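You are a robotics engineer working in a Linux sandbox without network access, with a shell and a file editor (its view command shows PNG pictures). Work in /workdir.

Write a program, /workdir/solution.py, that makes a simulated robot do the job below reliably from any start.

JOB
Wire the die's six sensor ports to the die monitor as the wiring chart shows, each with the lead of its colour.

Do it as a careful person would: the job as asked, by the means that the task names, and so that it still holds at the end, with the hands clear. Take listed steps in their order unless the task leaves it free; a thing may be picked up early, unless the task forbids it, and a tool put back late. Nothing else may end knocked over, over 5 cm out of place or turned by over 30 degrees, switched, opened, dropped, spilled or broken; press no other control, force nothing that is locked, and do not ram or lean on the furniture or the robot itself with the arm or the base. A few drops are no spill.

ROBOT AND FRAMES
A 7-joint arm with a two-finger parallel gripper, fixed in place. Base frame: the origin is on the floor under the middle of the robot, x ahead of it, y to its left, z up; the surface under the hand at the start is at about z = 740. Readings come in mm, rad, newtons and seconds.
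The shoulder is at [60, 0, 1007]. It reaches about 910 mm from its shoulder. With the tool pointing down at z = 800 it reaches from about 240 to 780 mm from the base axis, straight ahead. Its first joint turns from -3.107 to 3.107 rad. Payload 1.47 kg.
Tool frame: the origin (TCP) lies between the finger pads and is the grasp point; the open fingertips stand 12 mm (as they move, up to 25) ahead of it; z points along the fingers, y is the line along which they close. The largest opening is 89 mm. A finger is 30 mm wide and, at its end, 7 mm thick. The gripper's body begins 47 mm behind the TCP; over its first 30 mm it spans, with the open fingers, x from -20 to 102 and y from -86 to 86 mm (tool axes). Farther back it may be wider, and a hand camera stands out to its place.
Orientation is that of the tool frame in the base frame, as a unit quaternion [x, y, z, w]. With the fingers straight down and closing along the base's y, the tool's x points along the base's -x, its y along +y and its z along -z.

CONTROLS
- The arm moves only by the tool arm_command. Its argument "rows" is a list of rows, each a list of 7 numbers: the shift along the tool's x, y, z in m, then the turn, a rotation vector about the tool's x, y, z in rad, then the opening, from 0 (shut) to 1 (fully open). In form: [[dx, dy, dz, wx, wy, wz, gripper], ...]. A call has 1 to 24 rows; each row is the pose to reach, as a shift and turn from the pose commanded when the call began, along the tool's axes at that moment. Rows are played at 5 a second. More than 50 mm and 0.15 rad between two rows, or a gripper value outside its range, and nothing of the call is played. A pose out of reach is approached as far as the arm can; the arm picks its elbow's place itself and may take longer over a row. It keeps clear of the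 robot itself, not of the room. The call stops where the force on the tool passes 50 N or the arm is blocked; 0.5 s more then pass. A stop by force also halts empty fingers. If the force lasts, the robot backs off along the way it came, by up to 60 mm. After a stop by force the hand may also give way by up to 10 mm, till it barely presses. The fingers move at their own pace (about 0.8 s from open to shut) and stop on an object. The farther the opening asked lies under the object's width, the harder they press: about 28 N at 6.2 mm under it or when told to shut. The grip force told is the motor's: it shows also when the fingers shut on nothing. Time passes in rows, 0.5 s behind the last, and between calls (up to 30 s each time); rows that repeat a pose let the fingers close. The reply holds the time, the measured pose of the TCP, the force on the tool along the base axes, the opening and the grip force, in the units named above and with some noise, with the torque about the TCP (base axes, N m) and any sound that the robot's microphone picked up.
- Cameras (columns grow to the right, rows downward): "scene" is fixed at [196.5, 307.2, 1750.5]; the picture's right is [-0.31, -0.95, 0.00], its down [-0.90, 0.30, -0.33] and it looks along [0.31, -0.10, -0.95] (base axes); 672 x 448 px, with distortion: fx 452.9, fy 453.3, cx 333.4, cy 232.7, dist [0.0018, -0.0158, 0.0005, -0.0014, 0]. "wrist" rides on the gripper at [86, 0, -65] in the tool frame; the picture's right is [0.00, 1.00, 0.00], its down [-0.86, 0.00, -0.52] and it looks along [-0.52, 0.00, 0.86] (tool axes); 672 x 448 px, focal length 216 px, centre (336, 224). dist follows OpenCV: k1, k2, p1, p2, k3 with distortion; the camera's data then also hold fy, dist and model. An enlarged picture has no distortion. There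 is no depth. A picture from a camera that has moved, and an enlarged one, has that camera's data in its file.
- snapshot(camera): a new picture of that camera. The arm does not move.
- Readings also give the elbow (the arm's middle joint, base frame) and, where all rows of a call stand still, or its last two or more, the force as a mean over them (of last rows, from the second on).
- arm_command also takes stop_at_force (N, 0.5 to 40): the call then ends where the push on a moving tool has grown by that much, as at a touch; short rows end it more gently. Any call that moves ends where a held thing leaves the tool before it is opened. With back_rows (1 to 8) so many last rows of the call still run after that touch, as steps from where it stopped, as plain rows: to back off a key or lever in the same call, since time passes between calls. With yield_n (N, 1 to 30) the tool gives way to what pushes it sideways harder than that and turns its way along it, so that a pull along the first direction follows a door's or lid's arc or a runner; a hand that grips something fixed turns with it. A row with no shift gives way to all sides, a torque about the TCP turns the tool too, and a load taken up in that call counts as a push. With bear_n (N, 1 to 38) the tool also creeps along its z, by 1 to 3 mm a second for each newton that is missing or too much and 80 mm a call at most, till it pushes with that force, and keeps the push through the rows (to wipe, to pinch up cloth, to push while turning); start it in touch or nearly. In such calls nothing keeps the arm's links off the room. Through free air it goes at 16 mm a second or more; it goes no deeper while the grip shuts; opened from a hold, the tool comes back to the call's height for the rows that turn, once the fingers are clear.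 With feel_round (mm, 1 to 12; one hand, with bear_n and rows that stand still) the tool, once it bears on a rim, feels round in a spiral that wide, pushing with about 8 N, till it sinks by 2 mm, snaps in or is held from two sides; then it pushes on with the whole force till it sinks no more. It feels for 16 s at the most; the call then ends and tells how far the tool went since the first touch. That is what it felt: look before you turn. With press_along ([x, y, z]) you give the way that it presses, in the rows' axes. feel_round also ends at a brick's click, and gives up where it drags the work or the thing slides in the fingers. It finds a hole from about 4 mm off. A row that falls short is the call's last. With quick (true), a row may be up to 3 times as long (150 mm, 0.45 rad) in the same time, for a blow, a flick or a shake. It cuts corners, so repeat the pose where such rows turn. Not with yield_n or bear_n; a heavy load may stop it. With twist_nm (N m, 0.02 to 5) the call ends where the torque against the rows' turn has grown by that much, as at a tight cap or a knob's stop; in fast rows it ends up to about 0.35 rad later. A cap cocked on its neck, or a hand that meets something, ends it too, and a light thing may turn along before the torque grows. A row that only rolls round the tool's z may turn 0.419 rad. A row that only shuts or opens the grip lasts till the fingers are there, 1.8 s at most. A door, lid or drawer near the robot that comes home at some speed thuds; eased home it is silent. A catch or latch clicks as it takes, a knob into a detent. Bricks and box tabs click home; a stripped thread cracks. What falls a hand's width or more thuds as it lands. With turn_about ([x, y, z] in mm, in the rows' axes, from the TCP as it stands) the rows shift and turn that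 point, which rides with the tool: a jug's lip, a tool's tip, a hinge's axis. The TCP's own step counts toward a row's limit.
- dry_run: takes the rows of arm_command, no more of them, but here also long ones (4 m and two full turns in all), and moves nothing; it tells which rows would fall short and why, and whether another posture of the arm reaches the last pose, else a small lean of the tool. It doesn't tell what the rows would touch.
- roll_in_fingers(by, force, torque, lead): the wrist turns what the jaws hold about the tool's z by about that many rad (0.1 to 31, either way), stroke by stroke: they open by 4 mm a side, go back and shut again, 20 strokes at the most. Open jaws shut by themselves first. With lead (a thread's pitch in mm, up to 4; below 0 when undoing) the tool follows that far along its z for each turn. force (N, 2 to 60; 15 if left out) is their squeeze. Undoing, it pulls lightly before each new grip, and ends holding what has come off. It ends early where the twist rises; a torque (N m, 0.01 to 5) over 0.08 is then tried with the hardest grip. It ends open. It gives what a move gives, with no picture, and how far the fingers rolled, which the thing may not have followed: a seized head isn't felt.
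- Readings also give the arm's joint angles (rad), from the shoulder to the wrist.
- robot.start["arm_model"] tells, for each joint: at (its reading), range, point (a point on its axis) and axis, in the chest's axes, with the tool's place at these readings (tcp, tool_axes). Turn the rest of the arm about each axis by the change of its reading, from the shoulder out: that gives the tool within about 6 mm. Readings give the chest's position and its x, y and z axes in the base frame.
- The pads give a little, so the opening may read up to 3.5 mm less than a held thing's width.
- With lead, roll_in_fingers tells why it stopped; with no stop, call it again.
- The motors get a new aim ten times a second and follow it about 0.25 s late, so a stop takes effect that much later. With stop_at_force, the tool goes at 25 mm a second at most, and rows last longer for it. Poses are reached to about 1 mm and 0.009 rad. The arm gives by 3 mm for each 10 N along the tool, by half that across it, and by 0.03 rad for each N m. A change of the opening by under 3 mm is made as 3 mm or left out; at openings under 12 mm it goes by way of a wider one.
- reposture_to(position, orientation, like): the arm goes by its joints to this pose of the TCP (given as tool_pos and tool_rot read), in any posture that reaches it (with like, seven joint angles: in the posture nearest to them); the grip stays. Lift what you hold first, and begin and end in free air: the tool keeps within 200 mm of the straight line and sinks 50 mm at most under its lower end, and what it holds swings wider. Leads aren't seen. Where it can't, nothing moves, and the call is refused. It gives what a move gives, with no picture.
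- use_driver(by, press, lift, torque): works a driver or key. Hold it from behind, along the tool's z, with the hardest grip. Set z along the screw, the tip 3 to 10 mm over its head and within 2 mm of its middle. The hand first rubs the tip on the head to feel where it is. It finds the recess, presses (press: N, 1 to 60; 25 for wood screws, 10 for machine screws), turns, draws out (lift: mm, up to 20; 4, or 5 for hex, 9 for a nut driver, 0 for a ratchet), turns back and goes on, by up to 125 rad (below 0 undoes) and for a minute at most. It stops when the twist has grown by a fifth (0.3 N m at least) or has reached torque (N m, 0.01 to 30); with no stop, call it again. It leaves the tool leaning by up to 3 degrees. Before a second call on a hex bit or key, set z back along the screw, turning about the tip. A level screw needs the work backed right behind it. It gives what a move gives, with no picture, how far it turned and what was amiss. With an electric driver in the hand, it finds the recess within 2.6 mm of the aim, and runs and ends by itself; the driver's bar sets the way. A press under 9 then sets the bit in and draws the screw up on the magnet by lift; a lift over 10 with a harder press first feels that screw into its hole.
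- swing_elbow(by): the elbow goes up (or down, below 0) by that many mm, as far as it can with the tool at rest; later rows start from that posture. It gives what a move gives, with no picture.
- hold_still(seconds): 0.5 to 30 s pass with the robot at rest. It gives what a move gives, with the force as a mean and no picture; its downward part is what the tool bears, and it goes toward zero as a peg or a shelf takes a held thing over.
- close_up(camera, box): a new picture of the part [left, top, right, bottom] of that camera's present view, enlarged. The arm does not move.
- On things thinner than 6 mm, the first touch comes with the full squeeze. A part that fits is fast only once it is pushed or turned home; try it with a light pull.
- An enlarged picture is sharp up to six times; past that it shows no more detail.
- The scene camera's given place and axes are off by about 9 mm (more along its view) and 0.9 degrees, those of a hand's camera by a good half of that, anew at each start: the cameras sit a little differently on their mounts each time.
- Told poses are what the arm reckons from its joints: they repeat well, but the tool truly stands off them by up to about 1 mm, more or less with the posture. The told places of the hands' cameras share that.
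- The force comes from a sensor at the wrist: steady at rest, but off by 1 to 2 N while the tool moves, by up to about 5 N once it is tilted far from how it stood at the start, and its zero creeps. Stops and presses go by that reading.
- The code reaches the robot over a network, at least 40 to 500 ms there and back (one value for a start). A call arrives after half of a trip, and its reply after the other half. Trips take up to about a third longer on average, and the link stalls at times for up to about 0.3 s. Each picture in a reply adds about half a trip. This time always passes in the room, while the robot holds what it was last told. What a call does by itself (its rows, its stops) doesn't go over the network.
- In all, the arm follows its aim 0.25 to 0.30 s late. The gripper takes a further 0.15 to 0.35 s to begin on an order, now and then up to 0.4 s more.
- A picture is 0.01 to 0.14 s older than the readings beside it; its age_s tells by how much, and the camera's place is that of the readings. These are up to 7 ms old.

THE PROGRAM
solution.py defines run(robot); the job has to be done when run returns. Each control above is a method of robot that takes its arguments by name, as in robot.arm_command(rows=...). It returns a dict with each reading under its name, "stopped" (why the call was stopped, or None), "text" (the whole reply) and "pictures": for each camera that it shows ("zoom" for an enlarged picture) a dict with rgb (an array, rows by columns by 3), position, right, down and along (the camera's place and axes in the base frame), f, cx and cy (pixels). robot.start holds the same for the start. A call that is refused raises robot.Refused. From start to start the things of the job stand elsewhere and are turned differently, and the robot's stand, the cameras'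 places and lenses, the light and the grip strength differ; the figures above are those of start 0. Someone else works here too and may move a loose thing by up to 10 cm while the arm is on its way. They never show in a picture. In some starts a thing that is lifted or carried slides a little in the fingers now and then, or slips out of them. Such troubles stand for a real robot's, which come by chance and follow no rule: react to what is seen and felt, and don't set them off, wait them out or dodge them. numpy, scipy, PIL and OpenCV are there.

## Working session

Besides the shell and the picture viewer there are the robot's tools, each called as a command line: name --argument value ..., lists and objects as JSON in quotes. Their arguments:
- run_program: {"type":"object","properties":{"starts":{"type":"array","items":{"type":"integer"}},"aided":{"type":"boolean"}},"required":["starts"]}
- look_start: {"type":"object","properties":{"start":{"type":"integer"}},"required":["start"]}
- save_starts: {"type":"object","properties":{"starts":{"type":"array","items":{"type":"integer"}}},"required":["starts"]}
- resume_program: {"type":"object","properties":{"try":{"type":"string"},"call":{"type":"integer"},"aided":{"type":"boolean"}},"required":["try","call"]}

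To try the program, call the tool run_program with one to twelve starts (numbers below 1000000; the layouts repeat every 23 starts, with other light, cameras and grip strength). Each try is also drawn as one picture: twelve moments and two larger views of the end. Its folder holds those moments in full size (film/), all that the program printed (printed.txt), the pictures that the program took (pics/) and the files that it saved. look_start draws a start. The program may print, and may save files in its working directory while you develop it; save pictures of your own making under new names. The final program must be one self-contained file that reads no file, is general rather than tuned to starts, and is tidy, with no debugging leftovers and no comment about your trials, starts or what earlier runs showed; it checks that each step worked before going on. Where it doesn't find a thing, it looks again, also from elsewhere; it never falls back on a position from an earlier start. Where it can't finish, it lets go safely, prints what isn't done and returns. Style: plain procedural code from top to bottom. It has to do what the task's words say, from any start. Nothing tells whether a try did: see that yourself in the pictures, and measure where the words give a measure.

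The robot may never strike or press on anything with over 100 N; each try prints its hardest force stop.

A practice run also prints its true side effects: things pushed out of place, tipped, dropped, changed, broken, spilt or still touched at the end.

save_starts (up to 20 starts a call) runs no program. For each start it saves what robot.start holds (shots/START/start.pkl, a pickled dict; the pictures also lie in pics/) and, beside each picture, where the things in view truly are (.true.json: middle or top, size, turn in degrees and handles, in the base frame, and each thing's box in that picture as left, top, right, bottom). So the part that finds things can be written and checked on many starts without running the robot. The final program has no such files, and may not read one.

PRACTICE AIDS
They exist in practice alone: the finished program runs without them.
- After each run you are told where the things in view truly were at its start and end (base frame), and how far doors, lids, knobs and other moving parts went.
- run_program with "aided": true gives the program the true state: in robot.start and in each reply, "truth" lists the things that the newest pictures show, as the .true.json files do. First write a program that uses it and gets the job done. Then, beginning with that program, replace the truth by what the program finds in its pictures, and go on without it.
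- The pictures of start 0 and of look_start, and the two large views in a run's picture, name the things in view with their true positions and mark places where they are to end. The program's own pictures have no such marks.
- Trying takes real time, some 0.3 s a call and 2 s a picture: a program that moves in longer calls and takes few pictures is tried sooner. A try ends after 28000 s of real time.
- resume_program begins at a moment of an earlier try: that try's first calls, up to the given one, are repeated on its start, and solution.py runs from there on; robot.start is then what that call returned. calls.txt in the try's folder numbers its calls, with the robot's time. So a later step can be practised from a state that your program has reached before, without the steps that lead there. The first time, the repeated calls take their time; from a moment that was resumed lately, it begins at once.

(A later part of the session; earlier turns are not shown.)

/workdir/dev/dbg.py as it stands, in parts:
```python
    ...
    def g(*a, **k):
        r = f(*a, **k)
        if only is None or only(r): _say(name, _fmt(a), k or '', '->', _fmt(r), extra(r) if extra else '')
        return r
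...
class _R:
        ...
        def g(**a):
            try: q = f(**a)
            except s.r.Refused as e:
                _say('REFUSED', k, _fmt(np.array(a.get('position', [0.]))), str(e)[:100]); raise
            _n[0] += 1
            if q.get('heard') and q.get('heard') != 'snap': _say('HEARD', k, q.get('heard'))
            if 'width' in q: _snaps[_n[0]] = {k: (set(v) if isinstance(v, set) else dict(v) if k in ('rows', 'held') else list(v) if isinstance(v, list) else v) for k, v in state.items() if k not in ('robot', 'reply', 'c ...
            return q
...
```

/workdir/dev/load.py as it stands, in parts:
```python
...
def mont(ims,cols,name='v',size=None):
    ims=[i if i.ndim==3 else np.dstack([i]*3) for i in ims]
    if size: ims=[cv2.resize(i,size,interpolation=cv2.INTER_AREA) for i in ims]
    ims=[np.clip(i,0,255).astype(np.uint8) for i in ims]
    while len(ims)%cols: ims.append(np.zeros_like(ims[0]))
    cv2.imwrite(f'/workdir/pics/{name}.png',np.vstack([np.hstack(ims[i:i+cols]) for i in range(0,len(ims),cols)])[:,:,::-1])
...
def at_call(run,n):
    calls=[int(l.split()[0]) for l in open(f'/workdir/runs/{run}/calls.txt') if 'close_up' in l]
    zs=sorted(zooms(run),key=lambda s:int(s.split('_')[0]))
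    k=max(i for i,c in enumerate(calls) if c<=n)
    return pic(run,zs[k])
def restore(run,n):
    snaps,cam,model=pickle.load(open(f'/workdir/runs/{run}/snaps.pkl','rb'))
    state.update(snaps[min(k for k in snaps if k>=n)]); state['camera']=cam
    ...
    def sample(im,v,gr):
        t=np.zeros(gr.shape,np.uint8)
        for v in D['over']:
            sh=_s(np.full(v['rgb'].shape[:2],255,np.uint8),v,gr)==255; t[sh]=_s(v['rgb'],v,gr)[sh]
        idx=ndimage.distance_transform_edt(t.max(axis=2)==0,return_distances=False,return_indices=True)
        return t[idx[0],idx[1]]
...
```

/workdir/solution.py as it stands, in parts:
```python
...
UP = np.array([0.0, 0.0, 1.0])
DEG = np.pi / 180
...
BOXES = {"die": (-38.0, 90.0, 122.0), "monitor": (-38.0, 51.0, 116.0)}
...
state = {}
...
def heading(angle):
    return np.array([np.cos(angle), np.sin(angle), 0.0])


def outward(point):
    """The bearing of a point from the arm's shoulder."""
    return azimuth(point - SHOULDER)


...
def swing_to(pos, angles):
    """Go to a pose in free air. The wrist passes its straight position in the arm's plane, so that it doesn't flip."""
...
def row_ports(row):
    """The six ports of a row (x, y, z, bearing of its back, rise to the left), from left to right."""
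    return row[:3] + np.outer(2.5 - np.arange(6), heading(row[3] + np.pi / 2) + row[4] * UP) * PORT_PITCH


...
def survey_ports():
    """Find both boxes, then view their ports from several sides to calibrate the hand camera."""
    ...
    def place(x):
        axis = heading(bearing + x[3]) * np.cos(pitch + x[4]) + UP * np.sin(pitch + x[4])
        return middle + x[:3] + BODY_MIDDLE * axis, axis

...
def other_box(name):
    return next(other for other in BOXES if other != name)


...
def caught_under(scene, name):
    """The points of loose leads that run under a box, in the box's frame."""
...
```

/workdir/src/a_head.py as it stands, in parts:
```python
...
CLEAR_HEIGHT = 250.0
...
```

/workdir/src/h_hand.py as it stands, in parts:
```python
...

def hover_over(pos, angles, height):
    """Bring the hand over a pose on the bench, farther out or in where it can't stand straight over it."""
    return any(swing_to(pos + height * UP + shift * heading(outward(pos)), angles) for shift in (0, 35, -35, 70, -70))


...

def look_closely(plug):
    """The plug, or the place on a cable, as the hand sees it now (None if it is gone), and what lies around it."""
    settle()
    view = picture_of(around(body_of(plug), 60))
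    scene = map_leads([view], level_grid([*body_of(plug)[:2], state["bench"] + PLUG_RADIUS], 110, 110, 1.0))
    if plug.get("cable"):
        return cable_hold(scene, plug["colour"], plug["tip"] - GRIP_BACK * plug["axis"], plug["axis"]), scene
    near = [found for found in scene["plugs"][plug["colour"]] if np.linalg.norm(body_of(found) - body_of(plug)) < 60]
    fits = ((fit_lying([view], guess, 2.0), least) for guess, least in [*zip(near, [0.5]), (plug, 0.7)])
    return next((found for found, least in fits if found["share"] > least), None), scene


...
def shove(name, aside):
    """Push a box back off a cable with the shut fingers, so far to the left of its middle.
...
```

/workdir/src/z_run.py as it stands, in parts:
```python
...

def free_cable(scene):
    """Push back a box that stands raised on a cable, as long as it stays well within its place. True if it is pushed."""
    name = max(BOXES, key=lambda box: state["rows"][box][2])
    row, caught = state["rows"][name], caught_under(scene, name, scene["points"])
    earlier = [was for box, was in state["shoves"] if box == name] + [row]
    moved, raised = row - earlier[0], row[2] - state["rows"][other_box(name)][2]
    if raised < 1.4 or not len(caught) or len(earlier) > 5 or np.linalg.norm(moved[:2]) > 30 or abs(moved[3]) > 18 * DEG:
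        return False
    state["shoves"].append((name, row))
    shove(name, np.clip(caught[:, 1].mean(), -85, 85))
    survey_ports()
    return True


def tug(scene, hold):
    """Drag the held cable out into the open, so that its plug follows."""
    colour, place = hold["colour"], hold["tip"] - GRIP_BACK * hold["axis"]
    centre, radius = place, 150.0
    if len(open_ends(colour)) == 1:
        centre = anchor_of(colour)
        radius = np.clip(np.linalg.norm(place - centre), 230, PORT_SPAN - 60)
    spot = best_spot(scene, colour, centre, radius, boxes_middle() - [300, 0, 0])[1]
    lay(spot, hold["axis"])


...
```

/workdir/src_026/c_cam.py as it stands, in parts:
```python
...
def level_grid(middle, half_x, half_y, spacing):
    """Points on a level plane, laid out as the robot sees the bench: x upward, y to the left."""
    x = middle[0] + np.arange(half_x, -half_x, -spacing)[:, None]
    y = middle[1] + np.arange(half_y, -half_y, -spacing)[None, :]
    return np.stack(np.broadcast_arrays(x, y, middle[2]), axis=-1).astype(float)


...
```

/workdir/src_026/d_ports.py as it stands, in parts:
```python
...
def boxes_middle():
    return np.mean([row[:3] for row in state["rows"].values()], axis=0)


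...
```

```bash
cd /workdir && python3 - <<'EOF'
def sub(f,a,b):
    s=open(f).read(); assert s.count(a)==1,(f,a,s.count(a)); open(f,'w').write(s.replace(a,b))
s=open('src/h_hand.py').read()
a,b=s.index('def hover_over('),s.index('def look_closely(')
s=s[:a]+'''def hover_over(pos, angles, *heights):
    """Bring the hand to one of these heights over a pose, farther out or in where it can't stand straight over it."""
    return any(swing_to(pos + height * UP + shift * heading(outward(pos)), angles)
               for height in heights for shift in (0, 35, -35, 70, -70))


def come_down(pos, angles):
    """Bring the hand near a pose on the bench. From afar it first goes high over it, clear of the leads that are in."""
    if state["pos"][2] > state["bench"] + CLEAR_HEIGHT:
        hover_over(pos, angles, CLEAR_HEIGHT - 30, CLEAR_HEIGHT - 80)
    return hover_over(pos, angles, 105)


'''+s[b:]
open('src/h_hand.py','w').write(s)
s=open('src/z_run.py').read()
a,b=s.index('def free_cable('),s.index('def tug(')
s=s[:a]+'''def free_cable(scene):
    """Push back a box that stands raised on a cable, as long as it stays well within its place. True if it is pushed."""
    name = max(BOXES, key=lambda box: row_ports(state["rows"][box])[:, 2].max())
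    row, caught = state["rows"][name], caught_under(scene, name, scene["points"])
    raised = row_ports(row)[:, 2].max() - state["rows"][other_box(name)][2]
    if not len(caught) or raised < (1.0 if caught[:, 0].mean() > BOXES[name][0] + 8 else 1.8):
        return False
    earlier = [was for box, was in state["shoves"] if box == name] + [row]
    moved = row - earlier[0]
    if len(earlier) > 5 or np.linalg.norm(moved[:2]) > 30 or abs(moved[3]) > 18 * DEG:
        return False
    state["shoves"].append((name, row))
    shove(name, np.clip(caught[:, 1].mean(), -85, 85))
    survey_ports()
    return True


'''+s[b:]
open('src/z_run.py','w').write(s)
EOF
cat src/*.py dev/dbg.py > solution.py; python3 -m pyflakes solution.py 2>/dev/null | head
```

```text
(no output)
```

run_program --starts '[93,110,108,114,92,94,95,97,101,102]'

```text
start 93: the program ran to its end; ended at 1459 s after 682 calls; force stops 0; side effects: none; picture: runs/028_start93/film.png
truly, at the start (base frame, mm): yellow lead middle [405.0, 170.0, 743.0]; yellow plug middle [386.0, 441.0, 747.0], turned 4.0 degrees; yellow plug middle [424.0, -101.0, 747.0], turned -176.0 degrees; blue lead middle [268.0, 225.0, 743.0]; blue plug middle [271.0, 477.0, 747.0], turned 180.0 degrees; blue plug middle [266.0, -27.0, 747.0], turned -1.0 degrees; red lead middle [509.0, 187.0, 742.0]; red plug middle [474.0, 457.0, 747.0], turned -172.0 degrees; red plug middle [547.0, -82.0, 748.0], turned 33.0 degrees; green lead middle [336.0, 327.0, 744.0]; green plug middle [319.0, 577.0, 747.0], turned -176.0 degrees; green plug middle [315.0, 81.0, 747.0], turned -18.0 degrees; white lead middle [428.0, 320.0, 743.0]; white plug middle [415.0, 571.0, 747.0], turned 3.0 degrees; white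 plug middle [441.0, 68.0, 747.0], turned -177.0 degrees; orange lead middle [348.0, 216.0, 744.0]
truly, at the end (base frame, mm): yellow lead middle [648.0, 285.0, 837.0]; yellow plug middle [552.0, 366.0, 809.0], turned 28.0 degrees; yellow plug middle [559.0, 180.0, 809.0], turned -129.0 degrees; blue lead middle [617.0, 310.0, 846.0]; blue plug middle [548.0, 474.0, 808.0], turned 19.0 degrees; blue plug middle [564.0, 145.0, 808.0], turned -167.0 degrees; red lead middle [587.0, 214.0, 825.0]; red plug middle [554.0, 295.0, 809.0], turned 27.0 degrees; red plug middle [568.0, 109.0, 808.0], turned 137.0 degrees; green lead middle [603.0, 266.0, 863.0]; green plug middle [549.0, 438.0, 808.0], turned -5.0 degrees; green plug middle [574.0, 74.0, 808.0], turned -137.0 degrees; white lead middle [632.0, 203.0, 847.0]; white plug middle [553.0, 331.0, 809.0], turned 24.0 degrees; white plug middle [580.0, 38.0, 809.0], turned -100.0 degrees; orange lead middle [617.0, 201.0, 861.0]
All six leads are plugged in as the chart shows.
plugged 12 bad 1 real 1008

start 110: the program ran to its end; ended at 1357 s after 743 calls; force stops 0; side effects: none; picture: runs/028_start110/film.png
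truly, at the start (base frame, mm): yellow lead middle [419.0, 409.0, 744.0]; yellow plug middle [373.0, 676.0, 747.0], turned -173.0 degrees; yellow plug middle [444.0, 140.0, 747.0], turned 1.0 degrees; blue lead middle [325.0, 253.0, 743.0]; blue plug middle [319.0, 505.0, 747.0], turned -179.0 degrees; blue plug middle [331.0, 2.0, 747.0], turned 1.0 degrees; red lead middle [559.0, 368.0, 743.0]; red plug middle [616.0, 633.0, 747.0], turned -10.0 degrees; red plug middle [464.0, 117.0, 748.0], turned 151.0 degrees; green lead middle [395.0, 267.0, 743.0]; green plug middle [419.0, 514.0, 747.0], turned 166.0 degrees; green plug middle [396.0, 16.0, 747.0], turned -1.0 degrees; white lead middle [508.0, 229.0, 743.0]; white plug middle [483.0, 480.0, 747.0], turned 2.0 degrees; white plug middle [530.0, -21.0, 747.0], turned -177.0 degrees; orange lead middle [363.0, 200.0, 743.0]
truly, at the end (base frame, mm): yellow lead middle [695.0, 351.0, 807.0]; yellow plug middle [635.0, 424.0, 808.0], turned 13.0 degrees; yellow plug middle [615.0, 246.0, 808.0], turned -59.0 degrees; blue lead middle [681.0, 378.0, 833.0]; blue plug middle [643.0, 532.0, 808.0], turned 22.0 degrees; blue plug middle [616.0, 210.0, 808.0], turned -57.0 degrees; red lead middle [710.0, 287.0, 834.0]; red plug middle [631.0, 352.0, 808.0], turned 13.0 degrees; red plug middle [616.0, 174.0, 808.0], turned -149.0 degrees; green lead middle [647.0, 331.0, 850.0]; green plug middle [640.0, 496.0, 808.0], turned 22.0 degrees; green plug middle [617.0, 138.0, 808.0], turned -66.0 degrees; white lead middle [691.0, 243.0, 871.0]; white plug middle [633.0, 388.0, 808.0], turned 16.0 degrees; white plug middle [618.0, 102.0, 808.0], turned -137.0 degrees; orange lead middle [681.0, 254.0, 842.0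]
All six leads are plugged in as the chart shows.
plugged 12 bad 0 real 980

start 108: the program ran to its end; ended at 1389 s after 623 calls; force stops 0; side effects: none; picture: runs/028_start108/film.png
truly, at the start (base frame, mm): yellow lead middle [528.0, -7.0, 743.0]; yellow plug middle [532.0, 264.0, 747.0], turned -1.0 degrees; yellow plug middle [527.0, -279.0, 747.0], turned 180.0 degrees; blue lead middle [311.0, 119.0, 743.0]; blue plug middle [312.0, 370.0, 747.0], turned 180.0 degrees; blue plug middle [311.0, -133.0, 747.0], turned 0.0 degrees; red lead middle [550.0, 159.0, 744.0]; red plug middle [598.0, 427.0, 747.0], turned -9.0 degrees; red plug middle [502.0, -108.0, 747.0], turned 175.0 degrees; green lead middle [400.0, 43.0, 743.0]; green plug middle [412.0, 294.0, 747.0], turned 174.0 degrees; green plug middle [395.0, -209.0, 747.0], turned -1.0 degrees; white lead middle [493.0, 160.0, 743.0]; white plug middle [530.0, 409.0, 747.0], turned -9.0 degrees; white plug middle [456.0, -89.0, 747.0], turned 172.0 degrees; orange lead middle [378.0, 131.0, 743.0]
truly, at the end (base frame, mm): yellow lead middle [679.0, 81.0, 856.0]; yellow plug middle [605.0, 187.0, 808.0], turned -15.0 degrees; yellow plug middle [575.0, 25.0, 808.0], turned 105.0 degrees; blue lead middle [662.0, 129.0, 851.0]; blue plug middle [617.0, 294.0, 808.0], turned -12.0 degrees; blue plug middle [575.0, -11.0, 808.0], turned -175.0 degrees; red lead middle [671.0, 14.0, 852.0]; red plug middle [597.0, 116.0, 808.0], turned 91.0 degrees; red plug middle [575.0, -47.0, 808.0], turned -130.0 degrees; green lead middle [651.0, 75.0, 849.0]; green plug middle [613.0, 257.0, 809.0], turned -34.0 degrees; green plug middle [575.0, -82.0, 808.0], turned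 -176.0 degrees; white lead middle [661.0, 13.0, 844.0]; white plug middle [601.0, 150.0, 808.0], turned 26.0 degrees; white plug middle [575.0, -119.0, 808.0], turned 171.0 degrees; orange lead middle [650.0, 28.0, 843.0]
All six leads are plugged in as the chart shows.
plugged 12 bad 4 real 1008

start 114: the program ran to its end; ended at 1365 s after 663 calls; force stops 0; side effects: none; picture: runs/028_start114/film.png
truly, at the start (base frame, mm): yellow lead middle [546.0, 171.0, 743.0]; yellow plug middle [561.0, 442.0, 747.0], turned -6.0 degrees; yellow plug middle [526.0, -98.0, 747.0], turned 176.0 degrees; blue lead middle [436.0, 187.0, 743.0]; blue plug middle [451.0, 439.0, 747.0], turned 177.0 degrees; blue plug middle [421.0, -64.0, 747.0], turned -4.0 degrees; red lead middle [659.0, 136.0, 743.0]; red plug middle [714.0, 402.0, 747.0], turned 167.0 degrees; red plug middle [637.0, -134.0, 747.0], turned 0.0 degrees; green lead middle [499.0, 80.0, 743.0]; green plug middle [499.0, 332.0, 747.0], turned -1.0 degrees; green plug middle [499.0, -172.0, 747.0], turned -179.0 degrees; white lead middle [598.0, 185.0, 743.0]; white plug middle [623.0, 435.0, 747.0], turned -6.0 degrees; white plug middle [572.0, -65.0, 747.0], turned 175.0 degrees; orange lead middle [509.0, 20.0, 745.0]
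truly, at the end (base frame, mm): yellow lead middle [810.0, 95.0, 847.0]; yellow plug middle [732.0, 200.0, 808.0], turned 12.0 degrees; yellow plug middle [705.0, 26.0, 808.0], turned -172.0 degrees; blue lead middle [785.0, 138.0, 850.0]; blue plug middle [738.0, 307.0, 808.0], turned -31.0 degrees; blue plug middle [708.0, -9.0, 808.0], turned -172.0 degrees; red lead middle [804.0, 39.0, 850.0]; red plug middle [728.0, 128.0, 808.0], turned -23.0 degrees; red plug middle [712.0, -45.0, 808.0], turned 116.0 degrees; green lead middle [778.0, 86.0, 846.0]; green plug middle [736.0, 271.0, 808.0], turned -6.0 degrees; green plug middle [715.0, -81.0, 808.0], turned 167.0 degrees; white lead middle [797.0, 19.0, 847.0]; white plug middle [730.0, 164.0, 808.0], turned 5.0 degrees; white plug middle [719.0, -117.0, 809.0], turned -168.0 degrees; orange lead middle [781.0, 47.0, 841.0]
All six leads are plugged in as the chart shows.
plugged 12 bad 2 real 1003

start 92: the program ran to its end; ended at 1354 s after 579 calls; force stops 0; side effects: none; picture: runs/028_start92/film.png
truly, at the start (base frame, mm): yellow lead middle [527.0, 75.0, 743.0]; yellow plug middle [537.0, 347.0, 747.0], turned -2.0 degrees; yellow plug middle [517.0, -196.0, 747.0], turned 178.0 degrees; blue lead middle [430.0, 137.0, 743.0]; blue plug middle [430.0, 389.0, 747.0], turned -180.0 degrees; blue plug middle [430.0, -115.0, 747.0], turned 0.0 degrees; red lead middle [655.0, 239.0, 743.0]; red plug middle [700.0, 507.0, 747.0], turned -10.0 degrees; red plug middle [608.0, -28.0, 747.0], turned 170.0 degrees; green lead middle [492.0, 265.0, 743.0]; green plug middle [482.0, 516.0, 747.0], turned 2.0 degrees; green plug middle [502.0, 13.0, 747.0], turned -177.0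 degrees; white lead middle [590.0, 144.0, 743.0]; white plug middle [591.0, 395.0, 747.0], turned -1.0 degrees; white plug middle [589.0, -108.0, 747.0], turned -180.0 degrees; orange lead middle [476.0, 115.0, 743.0]
truly, at the end (base frame, mm): yellow lead middle [785.0, 144.0, 850.0]; yellow plug middle [703.0, 244.0, 808.0], turned 21.0 degrees; yellow plug middle [681.0, 79.0, 808.0], turned -162.0 degrees; blue lead middle [766.0, 183.0, 854.0]; blue plug middle [722.0, 350.0, 808.0], turned -15.0 degrees; blue plug middle [679.0, 43.0, 808.0], turned -177.0 degrees; red lead middle [766.0, 59.0, 862.0]; red plug middle [691.0, 173.0, 808.0], turned 70.0 degrees; red plug middle [678.0, 7.0, 808.0], turned 86.0 degrees; green lead middle [750.0, 139.0, 850.0]; green plug middle [716.0, 314.0, 809.0], turned 14.0 degrees; green plug middle [677.0, -28.0, 808.0], turned 168.0 degrees; white lead middle [761.0, 68.0, 850.0]; white plug middle [698.0, 208.0, 809.0], turned 48.0 degrees; white plug middle [675.0, -65.0, 808.0], turned 171.0 degrees; orange lead middle [752.0, 80.0, 843.0]
All six leads are plugged in as the chart shows.
plugged 12 bad 1 real 919

start 94: the program ran to its end; ended at 1292 s after 547 calls; force stops 0; side effects: none; picture: runs/028_start94/film.png
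truly, at the start (base frame, mm): yellow lead middle [429.0, 72.0, 744.0]; yellow plug middle [450.0, 341.0, 748.0], turned -178.0 degrees; yellow plug middle [428.0, -199.0, 747.0], turned -1.0 degrees; blue lead middle [327.0, 185.0, 743.0]; blue plug middle [315.0, 436.0, 747.0], turned -177.0 degrees; blue plug middle [339.0, -66.0, 747.0], turned 2.0 degrees; red lead middle [514.0, 108.0, 743.0]; red plug middle [516.0, 379.0, 747.0], turned -1.0 degrees; red plug middle [509.0, -164.0, 747.0], turned 179.0 degrees; green lead middle [396.0, 129.0, 743.0]; green plug middle [394.0, 381.0, 747.0], turned 0.0 degrees; green plug middle [398.0, -123.0, 747.0], turned -179.0 degrees; white lead middle [450.0, 163.0, 743.0]; white plug middle [425.0, 412.0, 747.0], turned -3.0 degrees; white plug middle [463.0, -87.0, 747.0], turned -176.0 degrees; orange lead middle [359.0, 107.0, 743.0]
truly, at the end (base frame, mm): yellow lead middle [673.0, 179.0, 858.0]; yellow plug middle [586.0, 246.0, 808.0], turned 16.0 degrees; yellow plug middle [573.0, 80.0, 808.0], turned 179.0 degrees; blue lead middle [644.0, 198.0, 843.0]; blue plug middle [589.0, 354.0, 808.0], turned 24.0 degrees; blue plug middle [575.0, 44.0, 808.0], turned -170.0 degrees; red lead middle [652.0, 104.0, 858.0]; red plug middle [584.0, 174.0, 808.0], turned 6.0 degrees; red plug middle [577.0, 8.0, 808.0], turned 105.0 degrees; green lead middle [638.0, 134.0, 850.0]; green plug middle [589.0, 317.0, 808.0], turned -9.0 degrees; green plug middle [579.0, -28.0, 808.0], turned 174.0 degrees; white lead middle [658.0, 67.0, 852.0]; white plug middle [585.0, 210.0, 809.0], turned 10.0 degrees; white plug middle [581.0, -64.0, 808.0], turned 180.0 degrees; orange lead middle [642.0, 86.0, 845.0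]
All six leads are plugged in as the chart shows.
plugged 12 bad 1 real 939

start 95: the program ran to its end; ended at 1127 s after 559 calls; force stops 0; side effects: none; picture: runs/028_start95/film.png
truly, at the start (base frame, mm): yellow lead middle [483.0, 170.0, 743.0]; yellow plug middle [481.0, 441.0, 747.0], turned 0.0 degrees; yellow plug middle [485.0, -102.0, 747.0], turned -180.0 degrees; blue lead middle [369.0, 173.0, 743.0]; blue plug middle [375.0, 424.0, 747.0], turned 179.0 degrees; blue plug middle [364.0, -79.0, 747.0], turned -2.0 degrees; red lead middle [521.0, 270.0, 744.0]; red plug middle [496.0, 538.0, 747.0], turned 0.0 degrees; red plug middle [559.0, 3.0, 747.0], turned -174.0 degrees; green lead middle [451.0, 161.0, 743.0]; green plug middle [450.0, 412.0, 747.0], turned 0.0 degrees; green plug middle [453.0, -91.0, 747.0], turned -179.0 degrees; white lead middle [532.0, 203.0, 743.0]; white plug middle [537.0, 453.0, 747.0], turned -169.0 degrees; white plug middle [523.0, -48.0, 747.0], turned -2.0 degrees; orange lead middle [412.0, 180.0, 743.0]
truly, at the end (base frame, mm): yellow lead middle [684.0, 192.0, 828.0]; yellow plug middle [658.0, 297.0, 808.0], turned 10.0 degrees; yellow plug middle [656.0, 132.0, 808.0], turned -134.0 degrees; blue lead middle [729.0, 246.0, 852.0]; blue plug middle [684.0, 402.0, 808.0], turned 7.0 degrees; blue plug middle [658.0, 97.0, 808.0], turned -166.0 degrees; red lead middle [746.0, 152.0, 853.0]; red plug middle [642.0, 227.0, 808.0], turned 26.0 degrees; red plug middle [660.0, 60.0, 808.0], turned -140.0 degrees; green lead middle [725.0, 188.0, 853.0]; green plug middle [676.0, 367.0, 808.0], turned 9.0 degrees; green plug middle [661.0, 25.0, 808.0], turned 178.0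 degrees; white lead middle [726.0, 136.0, 867.0]; white plug middle [651.0, 262.0, 808.0], turned 20.0 degrees; white plug middle [662.0, -11.0, 808.0], turned -169.0 degrees; orange lead middle [723.0, 145.0, 851.0]
All six leads are plugged in as the chart shows.
plugged 12 bad 0 real 886

start 97: the program ran to its end; ended at 1582 s after 780 calls; force stops 0; side effects: none; picture: runs/028_start97/film.png
truly, at the start (base frame, mm): yellow lead middle [387.0, 222.0, 743.0]; yellow plug middle [337.0, 489.0, 747.0], turned 9.0 degrees; yellow plug middle [440.0, -43.0, 747.0], turned -170.0 degrees; blue lead middle [358.0, 48.0, 744.0]; blue plug middle [300.0, 293.0, 748.0], turned 15.0 degrees; blue plug middle [395.0, -201.0, 747.0], turned -171.0 degrees; red lead middle [524.0, 113.0, 743.0]; red plug middle [515.0, 384.0, 747.0], turned 2.0 degrees; red plug middle [531.0, -159.0, 747.0], turned -178.0 degrees; green lead middle [427.0, 126.0, 744.0]; green plug middle [401.0, 365.0, 747.0], turned -147.0 degrees; green plug middle [417.0, -123.0, 747.0], turned 4.0 degrees; white lead middle [493.0, 217.0, 743.0]; white plug middle [499.0, 468.0, 747.0], turned -2.0 degrees; white plug middle [488.0, -35.0, 747.0], turned 179.0 degrees; orange lead middle [332.0, 134.0, 743.0]
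truly, at the end (base frame, mm): yellow lead middle [668.0, 187.0, 852.0]; yellow plug middle [591.0, 253.0, 808.0], turned -53.0 degrees; yellow plug middle [596.0, 74.0, 808.0], turned -14.0 degrees; blue lead middle [649.0, 200.0, 849.0]; blue plug middle [585.0, 360.0, 808.0], turned 87.0 degrees; blue plug middle [598.0, 38.0, 808.0], turned 129.0 degrees; red lead middle [686.0, 113.0, 856.0]; red plug middle [596.0, 181.0, 808.0], turned 30.0 degrees; red plug middle [601.0, 2.0, 808.0], turned 171.0 degrees; green lead middle [646.0, 153.0, 842.0]; green plug middle [587.0, 324.0, 809.0], turned 17.0 degrees; green plug middle [605.0, -33.0, 808.0], turned -151.0 degrees; white lead middle [669.0, 78.0, 851.0]; white plug middle [593.0, 217.0, 808.0], turned 15.0 degrees; white plug middle [607.0, -70.0, 808.0], turned -156.0 degrees; orange lead middle [602.0, 81.0, 825.0]
All six leads are plugged in as the chart shows.
plugged 12 bad 5 real 1271

start 101: the program ran to its end; ended at 1316 s after 632 calls; force stops 0; side effects: none; picture: runs/028_start101/film.png
truly, at the start (base frame, mm): yellow lead middle [637.0, 33.0, 743.0]; yellow plug middle [622.0, 304.0, 747.0], turned 3.0 degrees; yellow plug middle [651.0, -239.0, 747.0], turned -177.0 degrees; blue lead middle [408.0, 188.0, 743.0]; blue plug middle [416.0, 439.0, 747.0], turned 178.0 degrees; blue plug middle [400.0, -64.0, 747.0], turned -2.0 degrees; red lead middle [596.0, 208.0, 745.0]; red plug middle [551.0, 469.0, 747.0], turned -5.0 degrees; red plug middle [617.0, -55.0, 747.0], turned 172.0 degrees; green lead middle [468.0, 101.0, 744.0]; green plug middle [494.0, 340.0, 747.0], turned 17.0 degrees; green plug middle [421.0, -139.0, 747.0], turned -171.0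 degrees; white lead middle [584.0, 126.0, 743.0]; white plug middle [591.0, 377.0, 747.0], turned -173.0 degrees; white plug middle [585.0, -125.0, 747.0], turned 0.0 degrees; orange lead middle [460.0, 73.0, 743.0]
truly, at the end (base frame, mm): yellow lead middle [783.0, 148.0, 859.0]; yellow plug middle [700.0, 249.0, 809.0], turned -19.0 degrees; yellow plug middle [686.0, 76.0, 808.0], turned -140.0 degrees; blue lead middle [752.0, 205.0, 845.0]; blue plug middle [701.0, 357.0, 809.0], turned 19.0 degrees; blue plug middle [690.0, 40.0, 808.0], turned -163.0 degrees; red lead middle [787.0, 77.0, 844.0]; red plug middle [700.0, 177.0, 809.0], turned 4.0 degrees; red plug middle [692.0, 4.0, 809.0], turned -168.0 degrees; green lead middle [746.0, 153.0, 851.0]; green plug middle [701.0, 321.0, 809.0], turned 60.0 degrees; green plug middle [696.0, -31.0, 809.0], turned 167.0 degrees; white lead middle [766.0, 76.0, 864.0]; white plug middle [700.0, 213.0, 808.0], turned 45.0 degrees; white plug middle [698.0, -67.0, 808.0], turned 162.0 degrees; orange lead middle [758.0, 87.0, 847.0]
All six leads are plugged in as the chart shows.
plugged 12 bad 3 real 986

start 102: the program ran to its end; ended at 1164 s after 558 calls; force stops 0; side effects: none; picture: runs/028_start102/film.png
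truly, at the start (base frame, mm): yellow lead middle [489.0, 328.0, 743.0]; yellow plug middle [508.0, 599.0, 747.0], turned -4.0 degrees; yellow plug middle [469.0, 57.0, 747.0], turned 176.0 degrees; blue lead middle [432.0, 339.0, 743.0]; blue plug middle [433.0, 591.0, 747.0], turned 180.0 degrees; blue plug middle [431.0, 87.0, 747.0], turned 0.0 degrees; red lead middle [562.0, 209.0, 743.0]; red plug middle [558.0, 481.0, 747.0], turned 1.0 degrees; red plug middle [564.0, -63.0, 747.0], turned -179.0 degrees; green lead middle [451.0, 208.0, 743.0]; green plug middle [458.0, 459.0, 747.0], turned -2.0 degrees; green plug middle [443.0, -44.0, 747.0], turned 179.0 degrees; white lead middle [506.0, 227.0, 743.0]; white plug middle [505.0, 478.0, 747.0], turned 0.0 degrees; white plug middle [508.0, -25.0, 747.0], turned -179.0 degrees; orange lead middle [394.0, 219.0, 743.0]
truly, at the end (base frame, mm): yellow lead middle [658.0, 235.0, 827.0]; yellow plug middle [654.0, 348.0, 809.0], turned 8.0 degrees; yellow plug middle [623.0, 169.0, 809.0], turned -127.0 degrees; blue lead middle [715.0, 279.0, 853.0]; blue plug middle [683.0, 453.0, 808.0], turned -21.0 degrees; blue plug middle [626.0, 133.0, 809.0], turned -160.0 degrees; red lead middle [722.0, 192.0, 847.0]; red plug middle [636.0, 279.0, 809.0], turned 26.0 degrees; red plug middle [626.0, 97.0, 809.0], turned -92.0 degrees; green lead middle [701.0, 227.0, 851.0]; green plug middle [674.0, 417.0, 809.0], turned -16.0 degrees; green plug middle [627.0, 61.0, 809.0], turned -177.0 degrees; white lead middle [708.0, 174.0, 849.0]; white plug middle [647.0, 314.0, 809.0], turned 5.0 degrees; white plug middle [628.0, 25.0, 809.0], turned -164.0 degrees; orange lead middle [703.0, 184.0, 848.0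]
All six leads are plugged in as the chart shows.
plugged 12 bad 0 real 828
```

```bash
cd /workdir && cp solution.py sol_028.py && cp -r src src_028 && python3 dev/lg.py 028_start93,028_start110,028_start108,028_start114,028_start92,028_start94,028_start95,028_start97,028_start101,028_start102 | grep -v "^[0-9]* [a-z]* \[[-0-9 ]*\] [-0-9]*\( OK\)*\( |.*\)*$" | grep -v "REFUSED\| glide \| carry " | sed 's/ OK |.*/ OK../' | cut -c1-200; grep -h "survey_ports" runs/028_start{93,110,114}/log.txt | sed 's/.*, .(\[/[/' | cut -c1-230; grep -c HEARD runs/028_*/log.txt | grep -v ":0"
```

```text
== 028_start93
62 shove (die, -15.26) -> None
112 shove (die, -81.18) -> None
197 spread ([402.2 486. 768.9], [-1.04 -0.44 0.]) -> None OK..
294 spread ([429.2 -4.4 768.9], [1.23 -0.44 0.]) -> None OK..
== 028_start110
58 shove (monitor, 72.76) -> None
104 shove (monitor, 82.87) -> None
151 shove (monitor, 85.00) -> None
197 shove (monitor, 85.00) -> None
284 spread ([475.5 443.7 768.9], [-1.05 -0.44 0.]) -> None
== 028_start108
== 028_start114
54 shove (monitor, 85.00) -> None
228 spread ([529.4 242.7 768.3], [-0.77 -0.44 0.]) -> None OK..
497 see_held () -> False [-32. 0.1 35.4] tilt 17.0 match 0.75
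499 plug_in (die) -> False
== 028_start92
95 spread ([486.5 257.3 769.], [-0.22 -0.44 0.]) -> None OK..
== 028_start94
== 028_start95
179 spread ([478. 342.8 768.9], [-0.48 -0.44 0.]) -> None OK..
275 spread ([480.2 73.7 768.9], [1.03 -0.44 0.]) -> None OK..
== 028_start97
95 spread ([482.3 -59. 769.], [1.3 -0.44 0.]) -> None OK..
187 spread ([481.4 404.1 765.], [-1.18 0. 0.]) -> None
448 push False 7.7@[0.2 -1. -4.4]/11N 5.6@[-0.5 -0.5 -10.]/23N
481 push False 7.5@[-0.1 -1.1 -4.4]/11N 9.8@[-0.6 -1.4 -14.2]/28N
487 see_held () -> False [-16.7 0.8 35.9] tilt 30.2 match 0.73
489 plug_in (die) -> False
544 push False 2.4@[0.3 -1.2 -3.1]/9N 10.9@[-0.1 -1.6 -14.]/22N
550 see_held () -> False [-20. 0.8 36.9] tilt 26.2 match 0.78
552 plug_in (die) -> False
648 see_held () -> False [-32.7 0.8 31.3] tilt 13.1 match 0.73
650 plug_in (die) -> False
== 028_start101
180 spread ([552.3 283.5 769.1], [-1.05 -0.44 0.]) -> None OK..
281 see_held () -> False [-20.5 -0.8 35.9] tilt 27.7 match 0.74
283 plug_in (die) -> False
== 028_start102
178 spread ([492.4 399. 768.9], [-1.02 -0.44 0.]) -> None OK..
355 spread ([476.2 356.6 768.9], [-1.18 -0.44 0.]) -> None OK..
[536.   95.5 793.1   2.1  -0.2], [550.5 384.9 789.1   2.1   0.1])')
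[557.3  95.6 791.9   3.    0.1], [550.5 384.8 789.3   2.   -0.1])')
[570.8  91.9 789.3   8.4   0.2], [550.3 384.6 789.7   1.9  -0.5])')
[616.3 156.2 789.1   1.3   0.1], [601.7 424.  792.8  14.1   2.4])')
[616.4 156.3 789.2   1.2  -0. ], [610.2 429.4 792.5   9.7   1.7])')
[616.4 156.2 789.3   1.3   0.2], [619.1 434.  792.4   5.4   0.9])')
[616.5 156.3 789.    1.2   0.3], [627.8 437.9 792.1   1.4  -0.5])')
[616.5 156.3 789.3   1.3   0.2], [636.  441.6 789.7  -4.   -0.6])')
[714.4 -63.4 788.9   5.4   0.2], [724.2 212.7 791.4   3.1   1.1])')
[714.3 -63.3 788.7   5.4   0.3], [733.7 217.4 789.1  -2.9  -0.2])')
```

View /workdir/runs/028_start97/film.png

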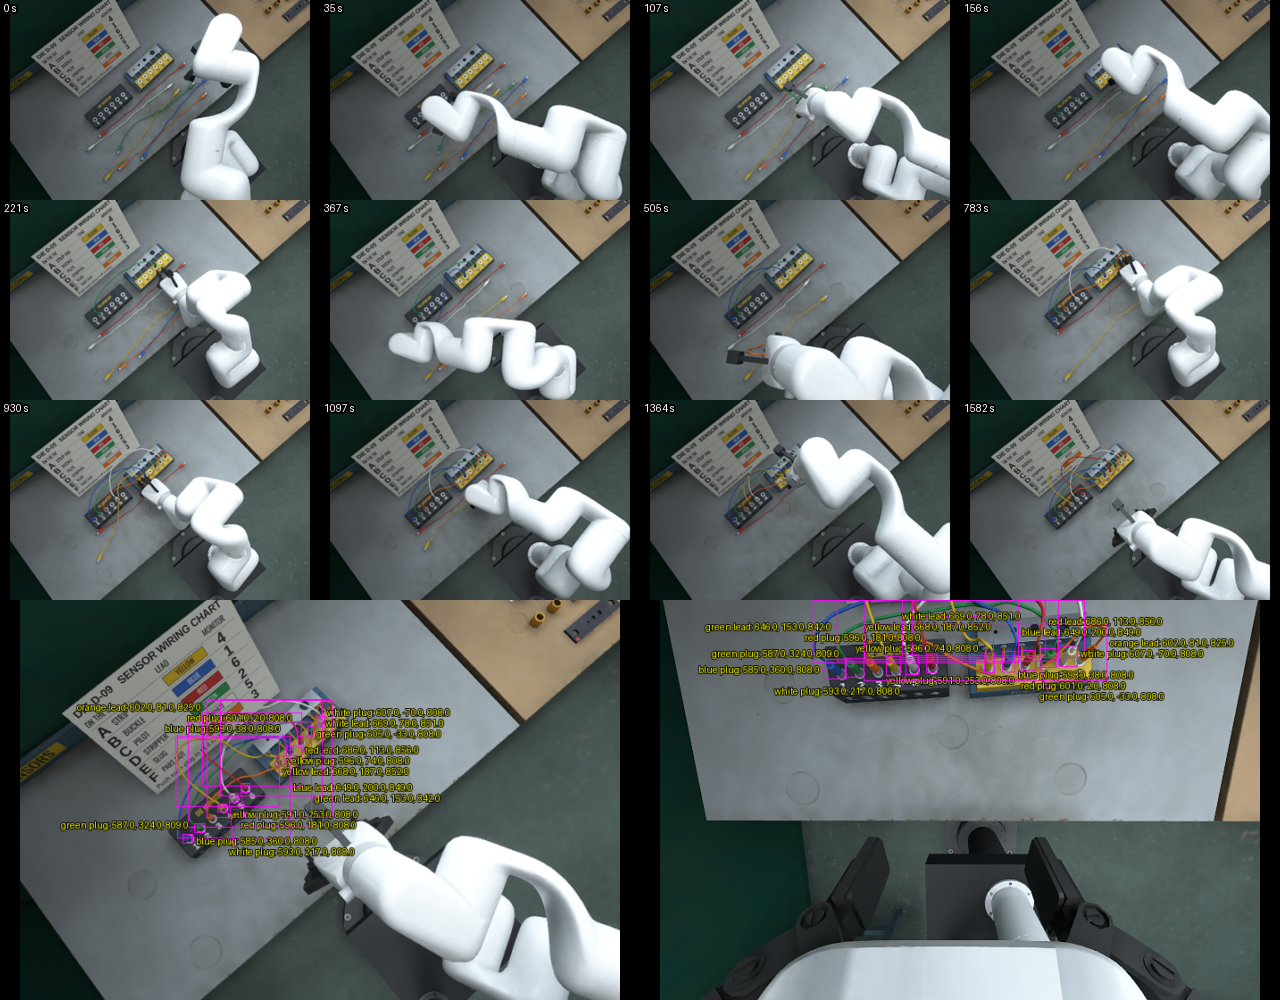

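```bash
cd /workdir && python3 dev/lg.py 028_start97 f 395 780 | grep -v look_closely | cut -c1-150 | grep -v "take (\|hoist\|land\|lift_over" | head -50; cd dev; cat >> load.py <<'EOF'
def ends(runs,cols=3):
    ims=[]
    for run in runs:
        n=[int(l.split()[0]) for l in open(f'/workdir/runs/{run}/calls.txt') if 'close_up' in l][-1]
        try: restore(run,n-3)
        except Exception: pass
        m=boxes_middle(); g=level_grid(m+[30,0,0],90,290,1.1); top=np.zeros(g.shape,np.uint8)
        for k in (n-1,n):
            v=at_call(run,k); sh=sample(np.full(v['rgb'].shape[:2],255,np.uint8),v,g)==255; top[sh]=sample(v['rgb'],v,g)[sh]
        top=np.clip(top*(120/np.median(top)),0,255).astype(np.uint8); cv2.putText(top,run[9:],(3,14),0,0.5,(255,0,255),1); ims.append(top)
    mont(ims,cols)
EOF
python3 -c "
from load import *
ends(sorted(os.path.basename(p) for p in glob.glob('/workdir/runs/028_*')))"
```

```text
== 028_start97
401 push True 3.0@[0.2 -1.2 -3.7]/11N 4.8@[-0. -1.1 -8.5]/14N seen [0.5 -1.3 -9.3] tilt 25.6
404 plug_in (die) -> True
409 <yellow [390.2 -41.1 747.5] -90>
430 see_held () -> True [-29.1 0.8 39.2] tilt 24.4 match 0.76
448 push False 7.7@[0.2 -1. -4.4]/11N 5.6@[-0.5 -0.5 -10.]/23N
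454 see_held () -> True [-24.8 0.8 38.2] tilt 26.3 match 0.74
459 sweep ([594.5 74.4 789.4], 0.14, 1) -> None pos [571.2 71.9 835.9] F [-1.0, 1.4, 1.6] w 14.8 stop heard None
460 see_held () -> True [-24.8 0.8 38.3] tilt 26.3 match 0.80
481 push False 7.5@[-0.1 -1.1 -4.4]/11N 9.8@[-0.6 -1.4 -14.2]/28N
487 see_held () -> False [-16.7 0.8 35.9] tilt 30.2 match 0.73
489 plug_in (die) -> False
497 lay ([458.2 -21.4 747.5], [0.08 -1. 0.]) -> True
502 <yellow [450.1 -8.3 747.5] -90>
523 see_held () -> True [-28.8 0.8 38.8] tilt 24.6 match 0.74
544 push False 2.4@[0.3 -1.2 -3.1]/9N 10.9@[-0.1 -1.6 -14.]/22N
550 see_held () -> False [-20. 0.8 36.9] tilt 26.2 match 0.78
552 plug_in (die) -> False
560 lay ([458.2 -21.6 747.5], [0.08 -1. 0.]) -> True
565 <yellow [454.1 398.8 747.5] 97>
587 see_held () -> True [-27.1 0.8 37.8] tilt 24.7 match 0.75
601 push True 2.3@[-0.2 -1.4 -3.1]/9N 5.6@[0.7 -1. -8.7]/14N seen [0.7 -1. -9.3] tilt 26.1
604 plug_in (monitor) -> True
609 <yellow [443.1 -20.3 747.5] 158>
627 lay ([441.9 -107.4 747.5], [-0.38 -0.92 0.]) -> True
632 <yellow [442.7 -102.5 747.5] -128>
644 REFUSED reposture_to [502.3 61.4 890.4] it found no way there; nothing moved
648 see_held () -> False [-32.7 0.8 31.3] tilt 13.1 match 0.73
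650 plug_in (die) -> False
658 lay ([441.9 -107.4 747.5], [-0.38 -0.92 0.]) -> True
663 <yellow [444.2 -101.3 747.5] -135>
679 see_held () -> True [-28.5 0.9 38.4] tilt 24.4 match 0.72
692 push True 3.3@[-0.2 -1.4 -4.2]/11N 7.4@[-1.1 -1.1 -11.6]/10N seen [0.8 -1. -9.4] tilt 25.2
695 plug_in (die) -> True
700 <red [529.2 -151.4 747.5] -90>
720 track_row (die, view, 0.00) -> False ([602.3 -15.6 789.5 0.1 -0.], [590.1 270.9 789.4 0.1 0.])
721 see_held () -> True [-27.9 0.7 38.3] tilt 24.9 match 0.71
734 push True 2.9@[0.4 -1.1 -4.1]/11N 4.9@[0.1 -0.9 -9.]/12N seen [0.8 -1.4 -9.6] tilt 27.3
737 plug_in (die) -> True
742 track_row (die, view, 8.00) -> False ([602.3 -15.6 789.5 0.1 -0.], [590.1 270.9 789.4 0.1 0.])
742 <red [426.7 367.9 747.5] 127>
757 track_row (monitor, view, 0.00) -> False ([602.3 -15.6 789.5 0.1 -0.], [590.1 270.9 789.4 0.1 0.])
758 see_held () -> True [-27.7 0.8 37.3] tilt 22.9 match 0.76
771 push True 2.2@[-0.2 -1.3 -3.4]/9N 5.6@[0.5 -1. -9.]/15N seen [0.4 -0.8 -9.] tilt 24.2
774 plug_in (monitor) -> True
779 track_row (die, view, 8.00) -> False ([602.3 -15.6 789.5 0.1 -0.], [590.1 270.9 789.4 0.1 0.])
779 track_row (monitor, view, 8.00) -> False ([602.3 -15.6 789.5 0.1 -0.], [590.1 270.9 789.4 0.1 0.])
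```

View /workdir/pics/v.png

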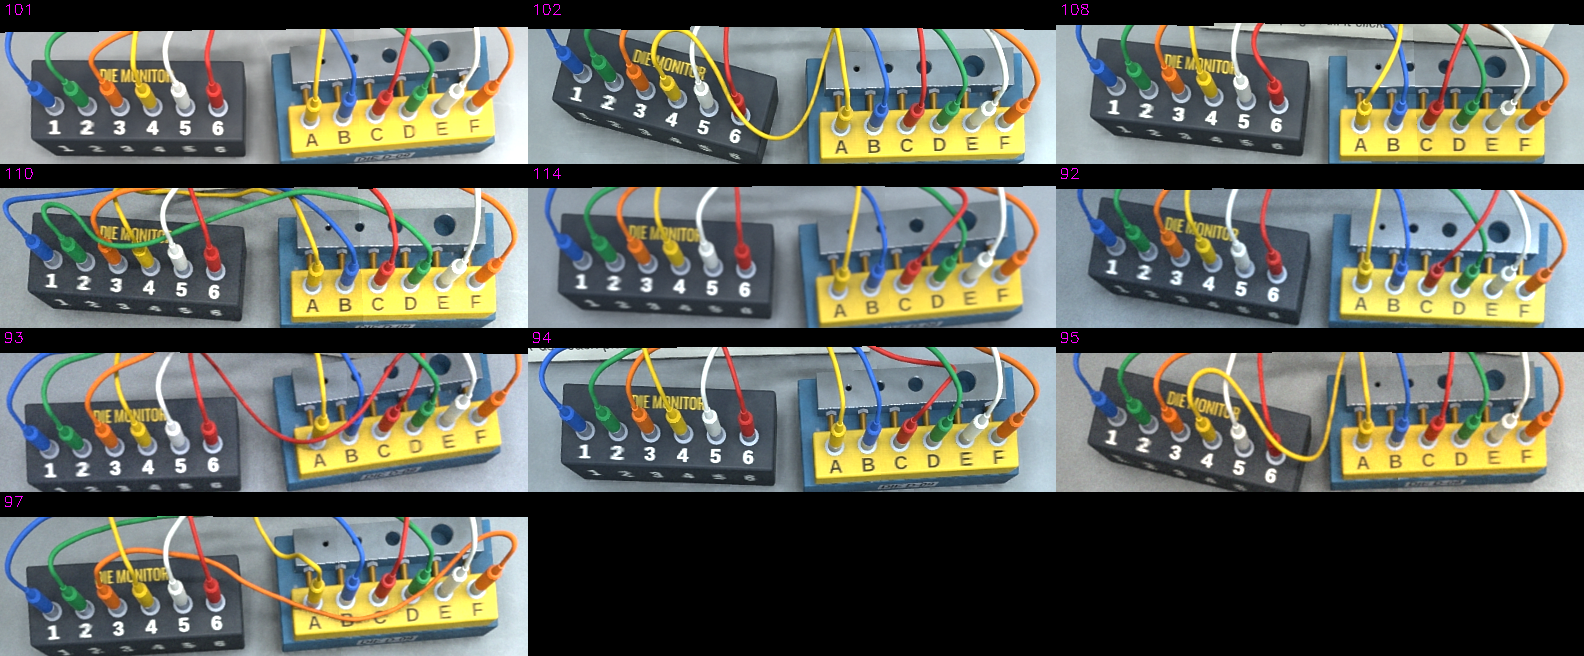

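```bash
cd /workdir && grep -H "HEARD" runs/0{18,2[0-8]}_*/log.txt | cut -c6-120 | head -20; echo ---; grep -H " carry " runs/02[2-8]_*/log.txt | grep -v "start47\|start70" | sed 's/log.txt://; s/ carry .*-> False//' | cut -c6-190; echo ---;  grep -H "see_held.*False" runs/02[2-8]_*/log.txt | sed 's/log.txt://' | cut -c6-120; echo; grep -l "leaves\|left the" runs/*/log.txt
```

```text
026_start70/log.txt:474 965s HEARD reposture_to pop, pop
---
022_start6/635 1243s pos [609.8 -37.9 781. ] F [0.2, 2.3, -2.0] w 14.8 stop in row 1: the force on the tool changed by as much a heard None
022_start6/651 1271s pos [619.7 -36.  779.6] F [-0.1, 1.9, -2.0] w 14.8 stop in row 1: the force on the tool changed by as much a heard None
---
022_start18/348 605s see_held ()  -> False [-22.4   0.8  35. ] tilt 25.0 match 0.57
022_start5/509 1076s see_held ()  -> False [-29.4   0.1  32.5] tilt 15.5 match 0.78
022_start9/495 1115s see_held ()  -> False [-33.2   1.2  30.8] tilt 11.4 match 0.75
022_start9/537 1232s see_held ()  -> False [-31.5   1.2  30.5] tilt 12.1 match 0.78
022_start9/579 1345s see_held ()  -> False [-31.9   1.2  31.2] tilt 12.1 match 0.78
022_start9/621 1460s see_held ()  -> False [-31.8   1.2  31.3] tilt 13.1 match 0.79
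023_start50/249 497s see_held ()  -> False [-21.6  -0.9  36.6] tilt 25.5 match 0.81
026_start77/178 381s see_held ()  -> False [-21.7   0.1  35.2] tilt 24.4 match 0.68
026_start85/382 617s see_held ()  -> False [-19.8  -0.2  39.6] tilt 40.0 match 0.81
026_start90/395 891s see_held ()  -> False [-30.4   1.2  34.1] tilt 15.7 match 0.73
027_start70/473 920s see_held ()  -> False [-28.5   0.1  19.2] tilt 0.7 match 0.77
028_start101/281 545s see_held ()  -> False [-20.5  -0.8  35.9] tilt 27.7 match 0.74
028_start114/497 988s see_held ()  -> False [-32.    0.1  35.4] tilt 17.0 match 0.75
028_start97/487 952s see_held ()  -> False [-16.7   0.8  35.9] tilt 30.2 match 0.73
028_start97/550 1086s see_held ()  -> False [-20.    0.8  36.9] tilt 26.2 match 0.78
028_start97/648 1302s see_held ()  -> False [-32.7   0.8  31.3] tilt 13.1 match 0.73

runs/014_start10/log.txt
```

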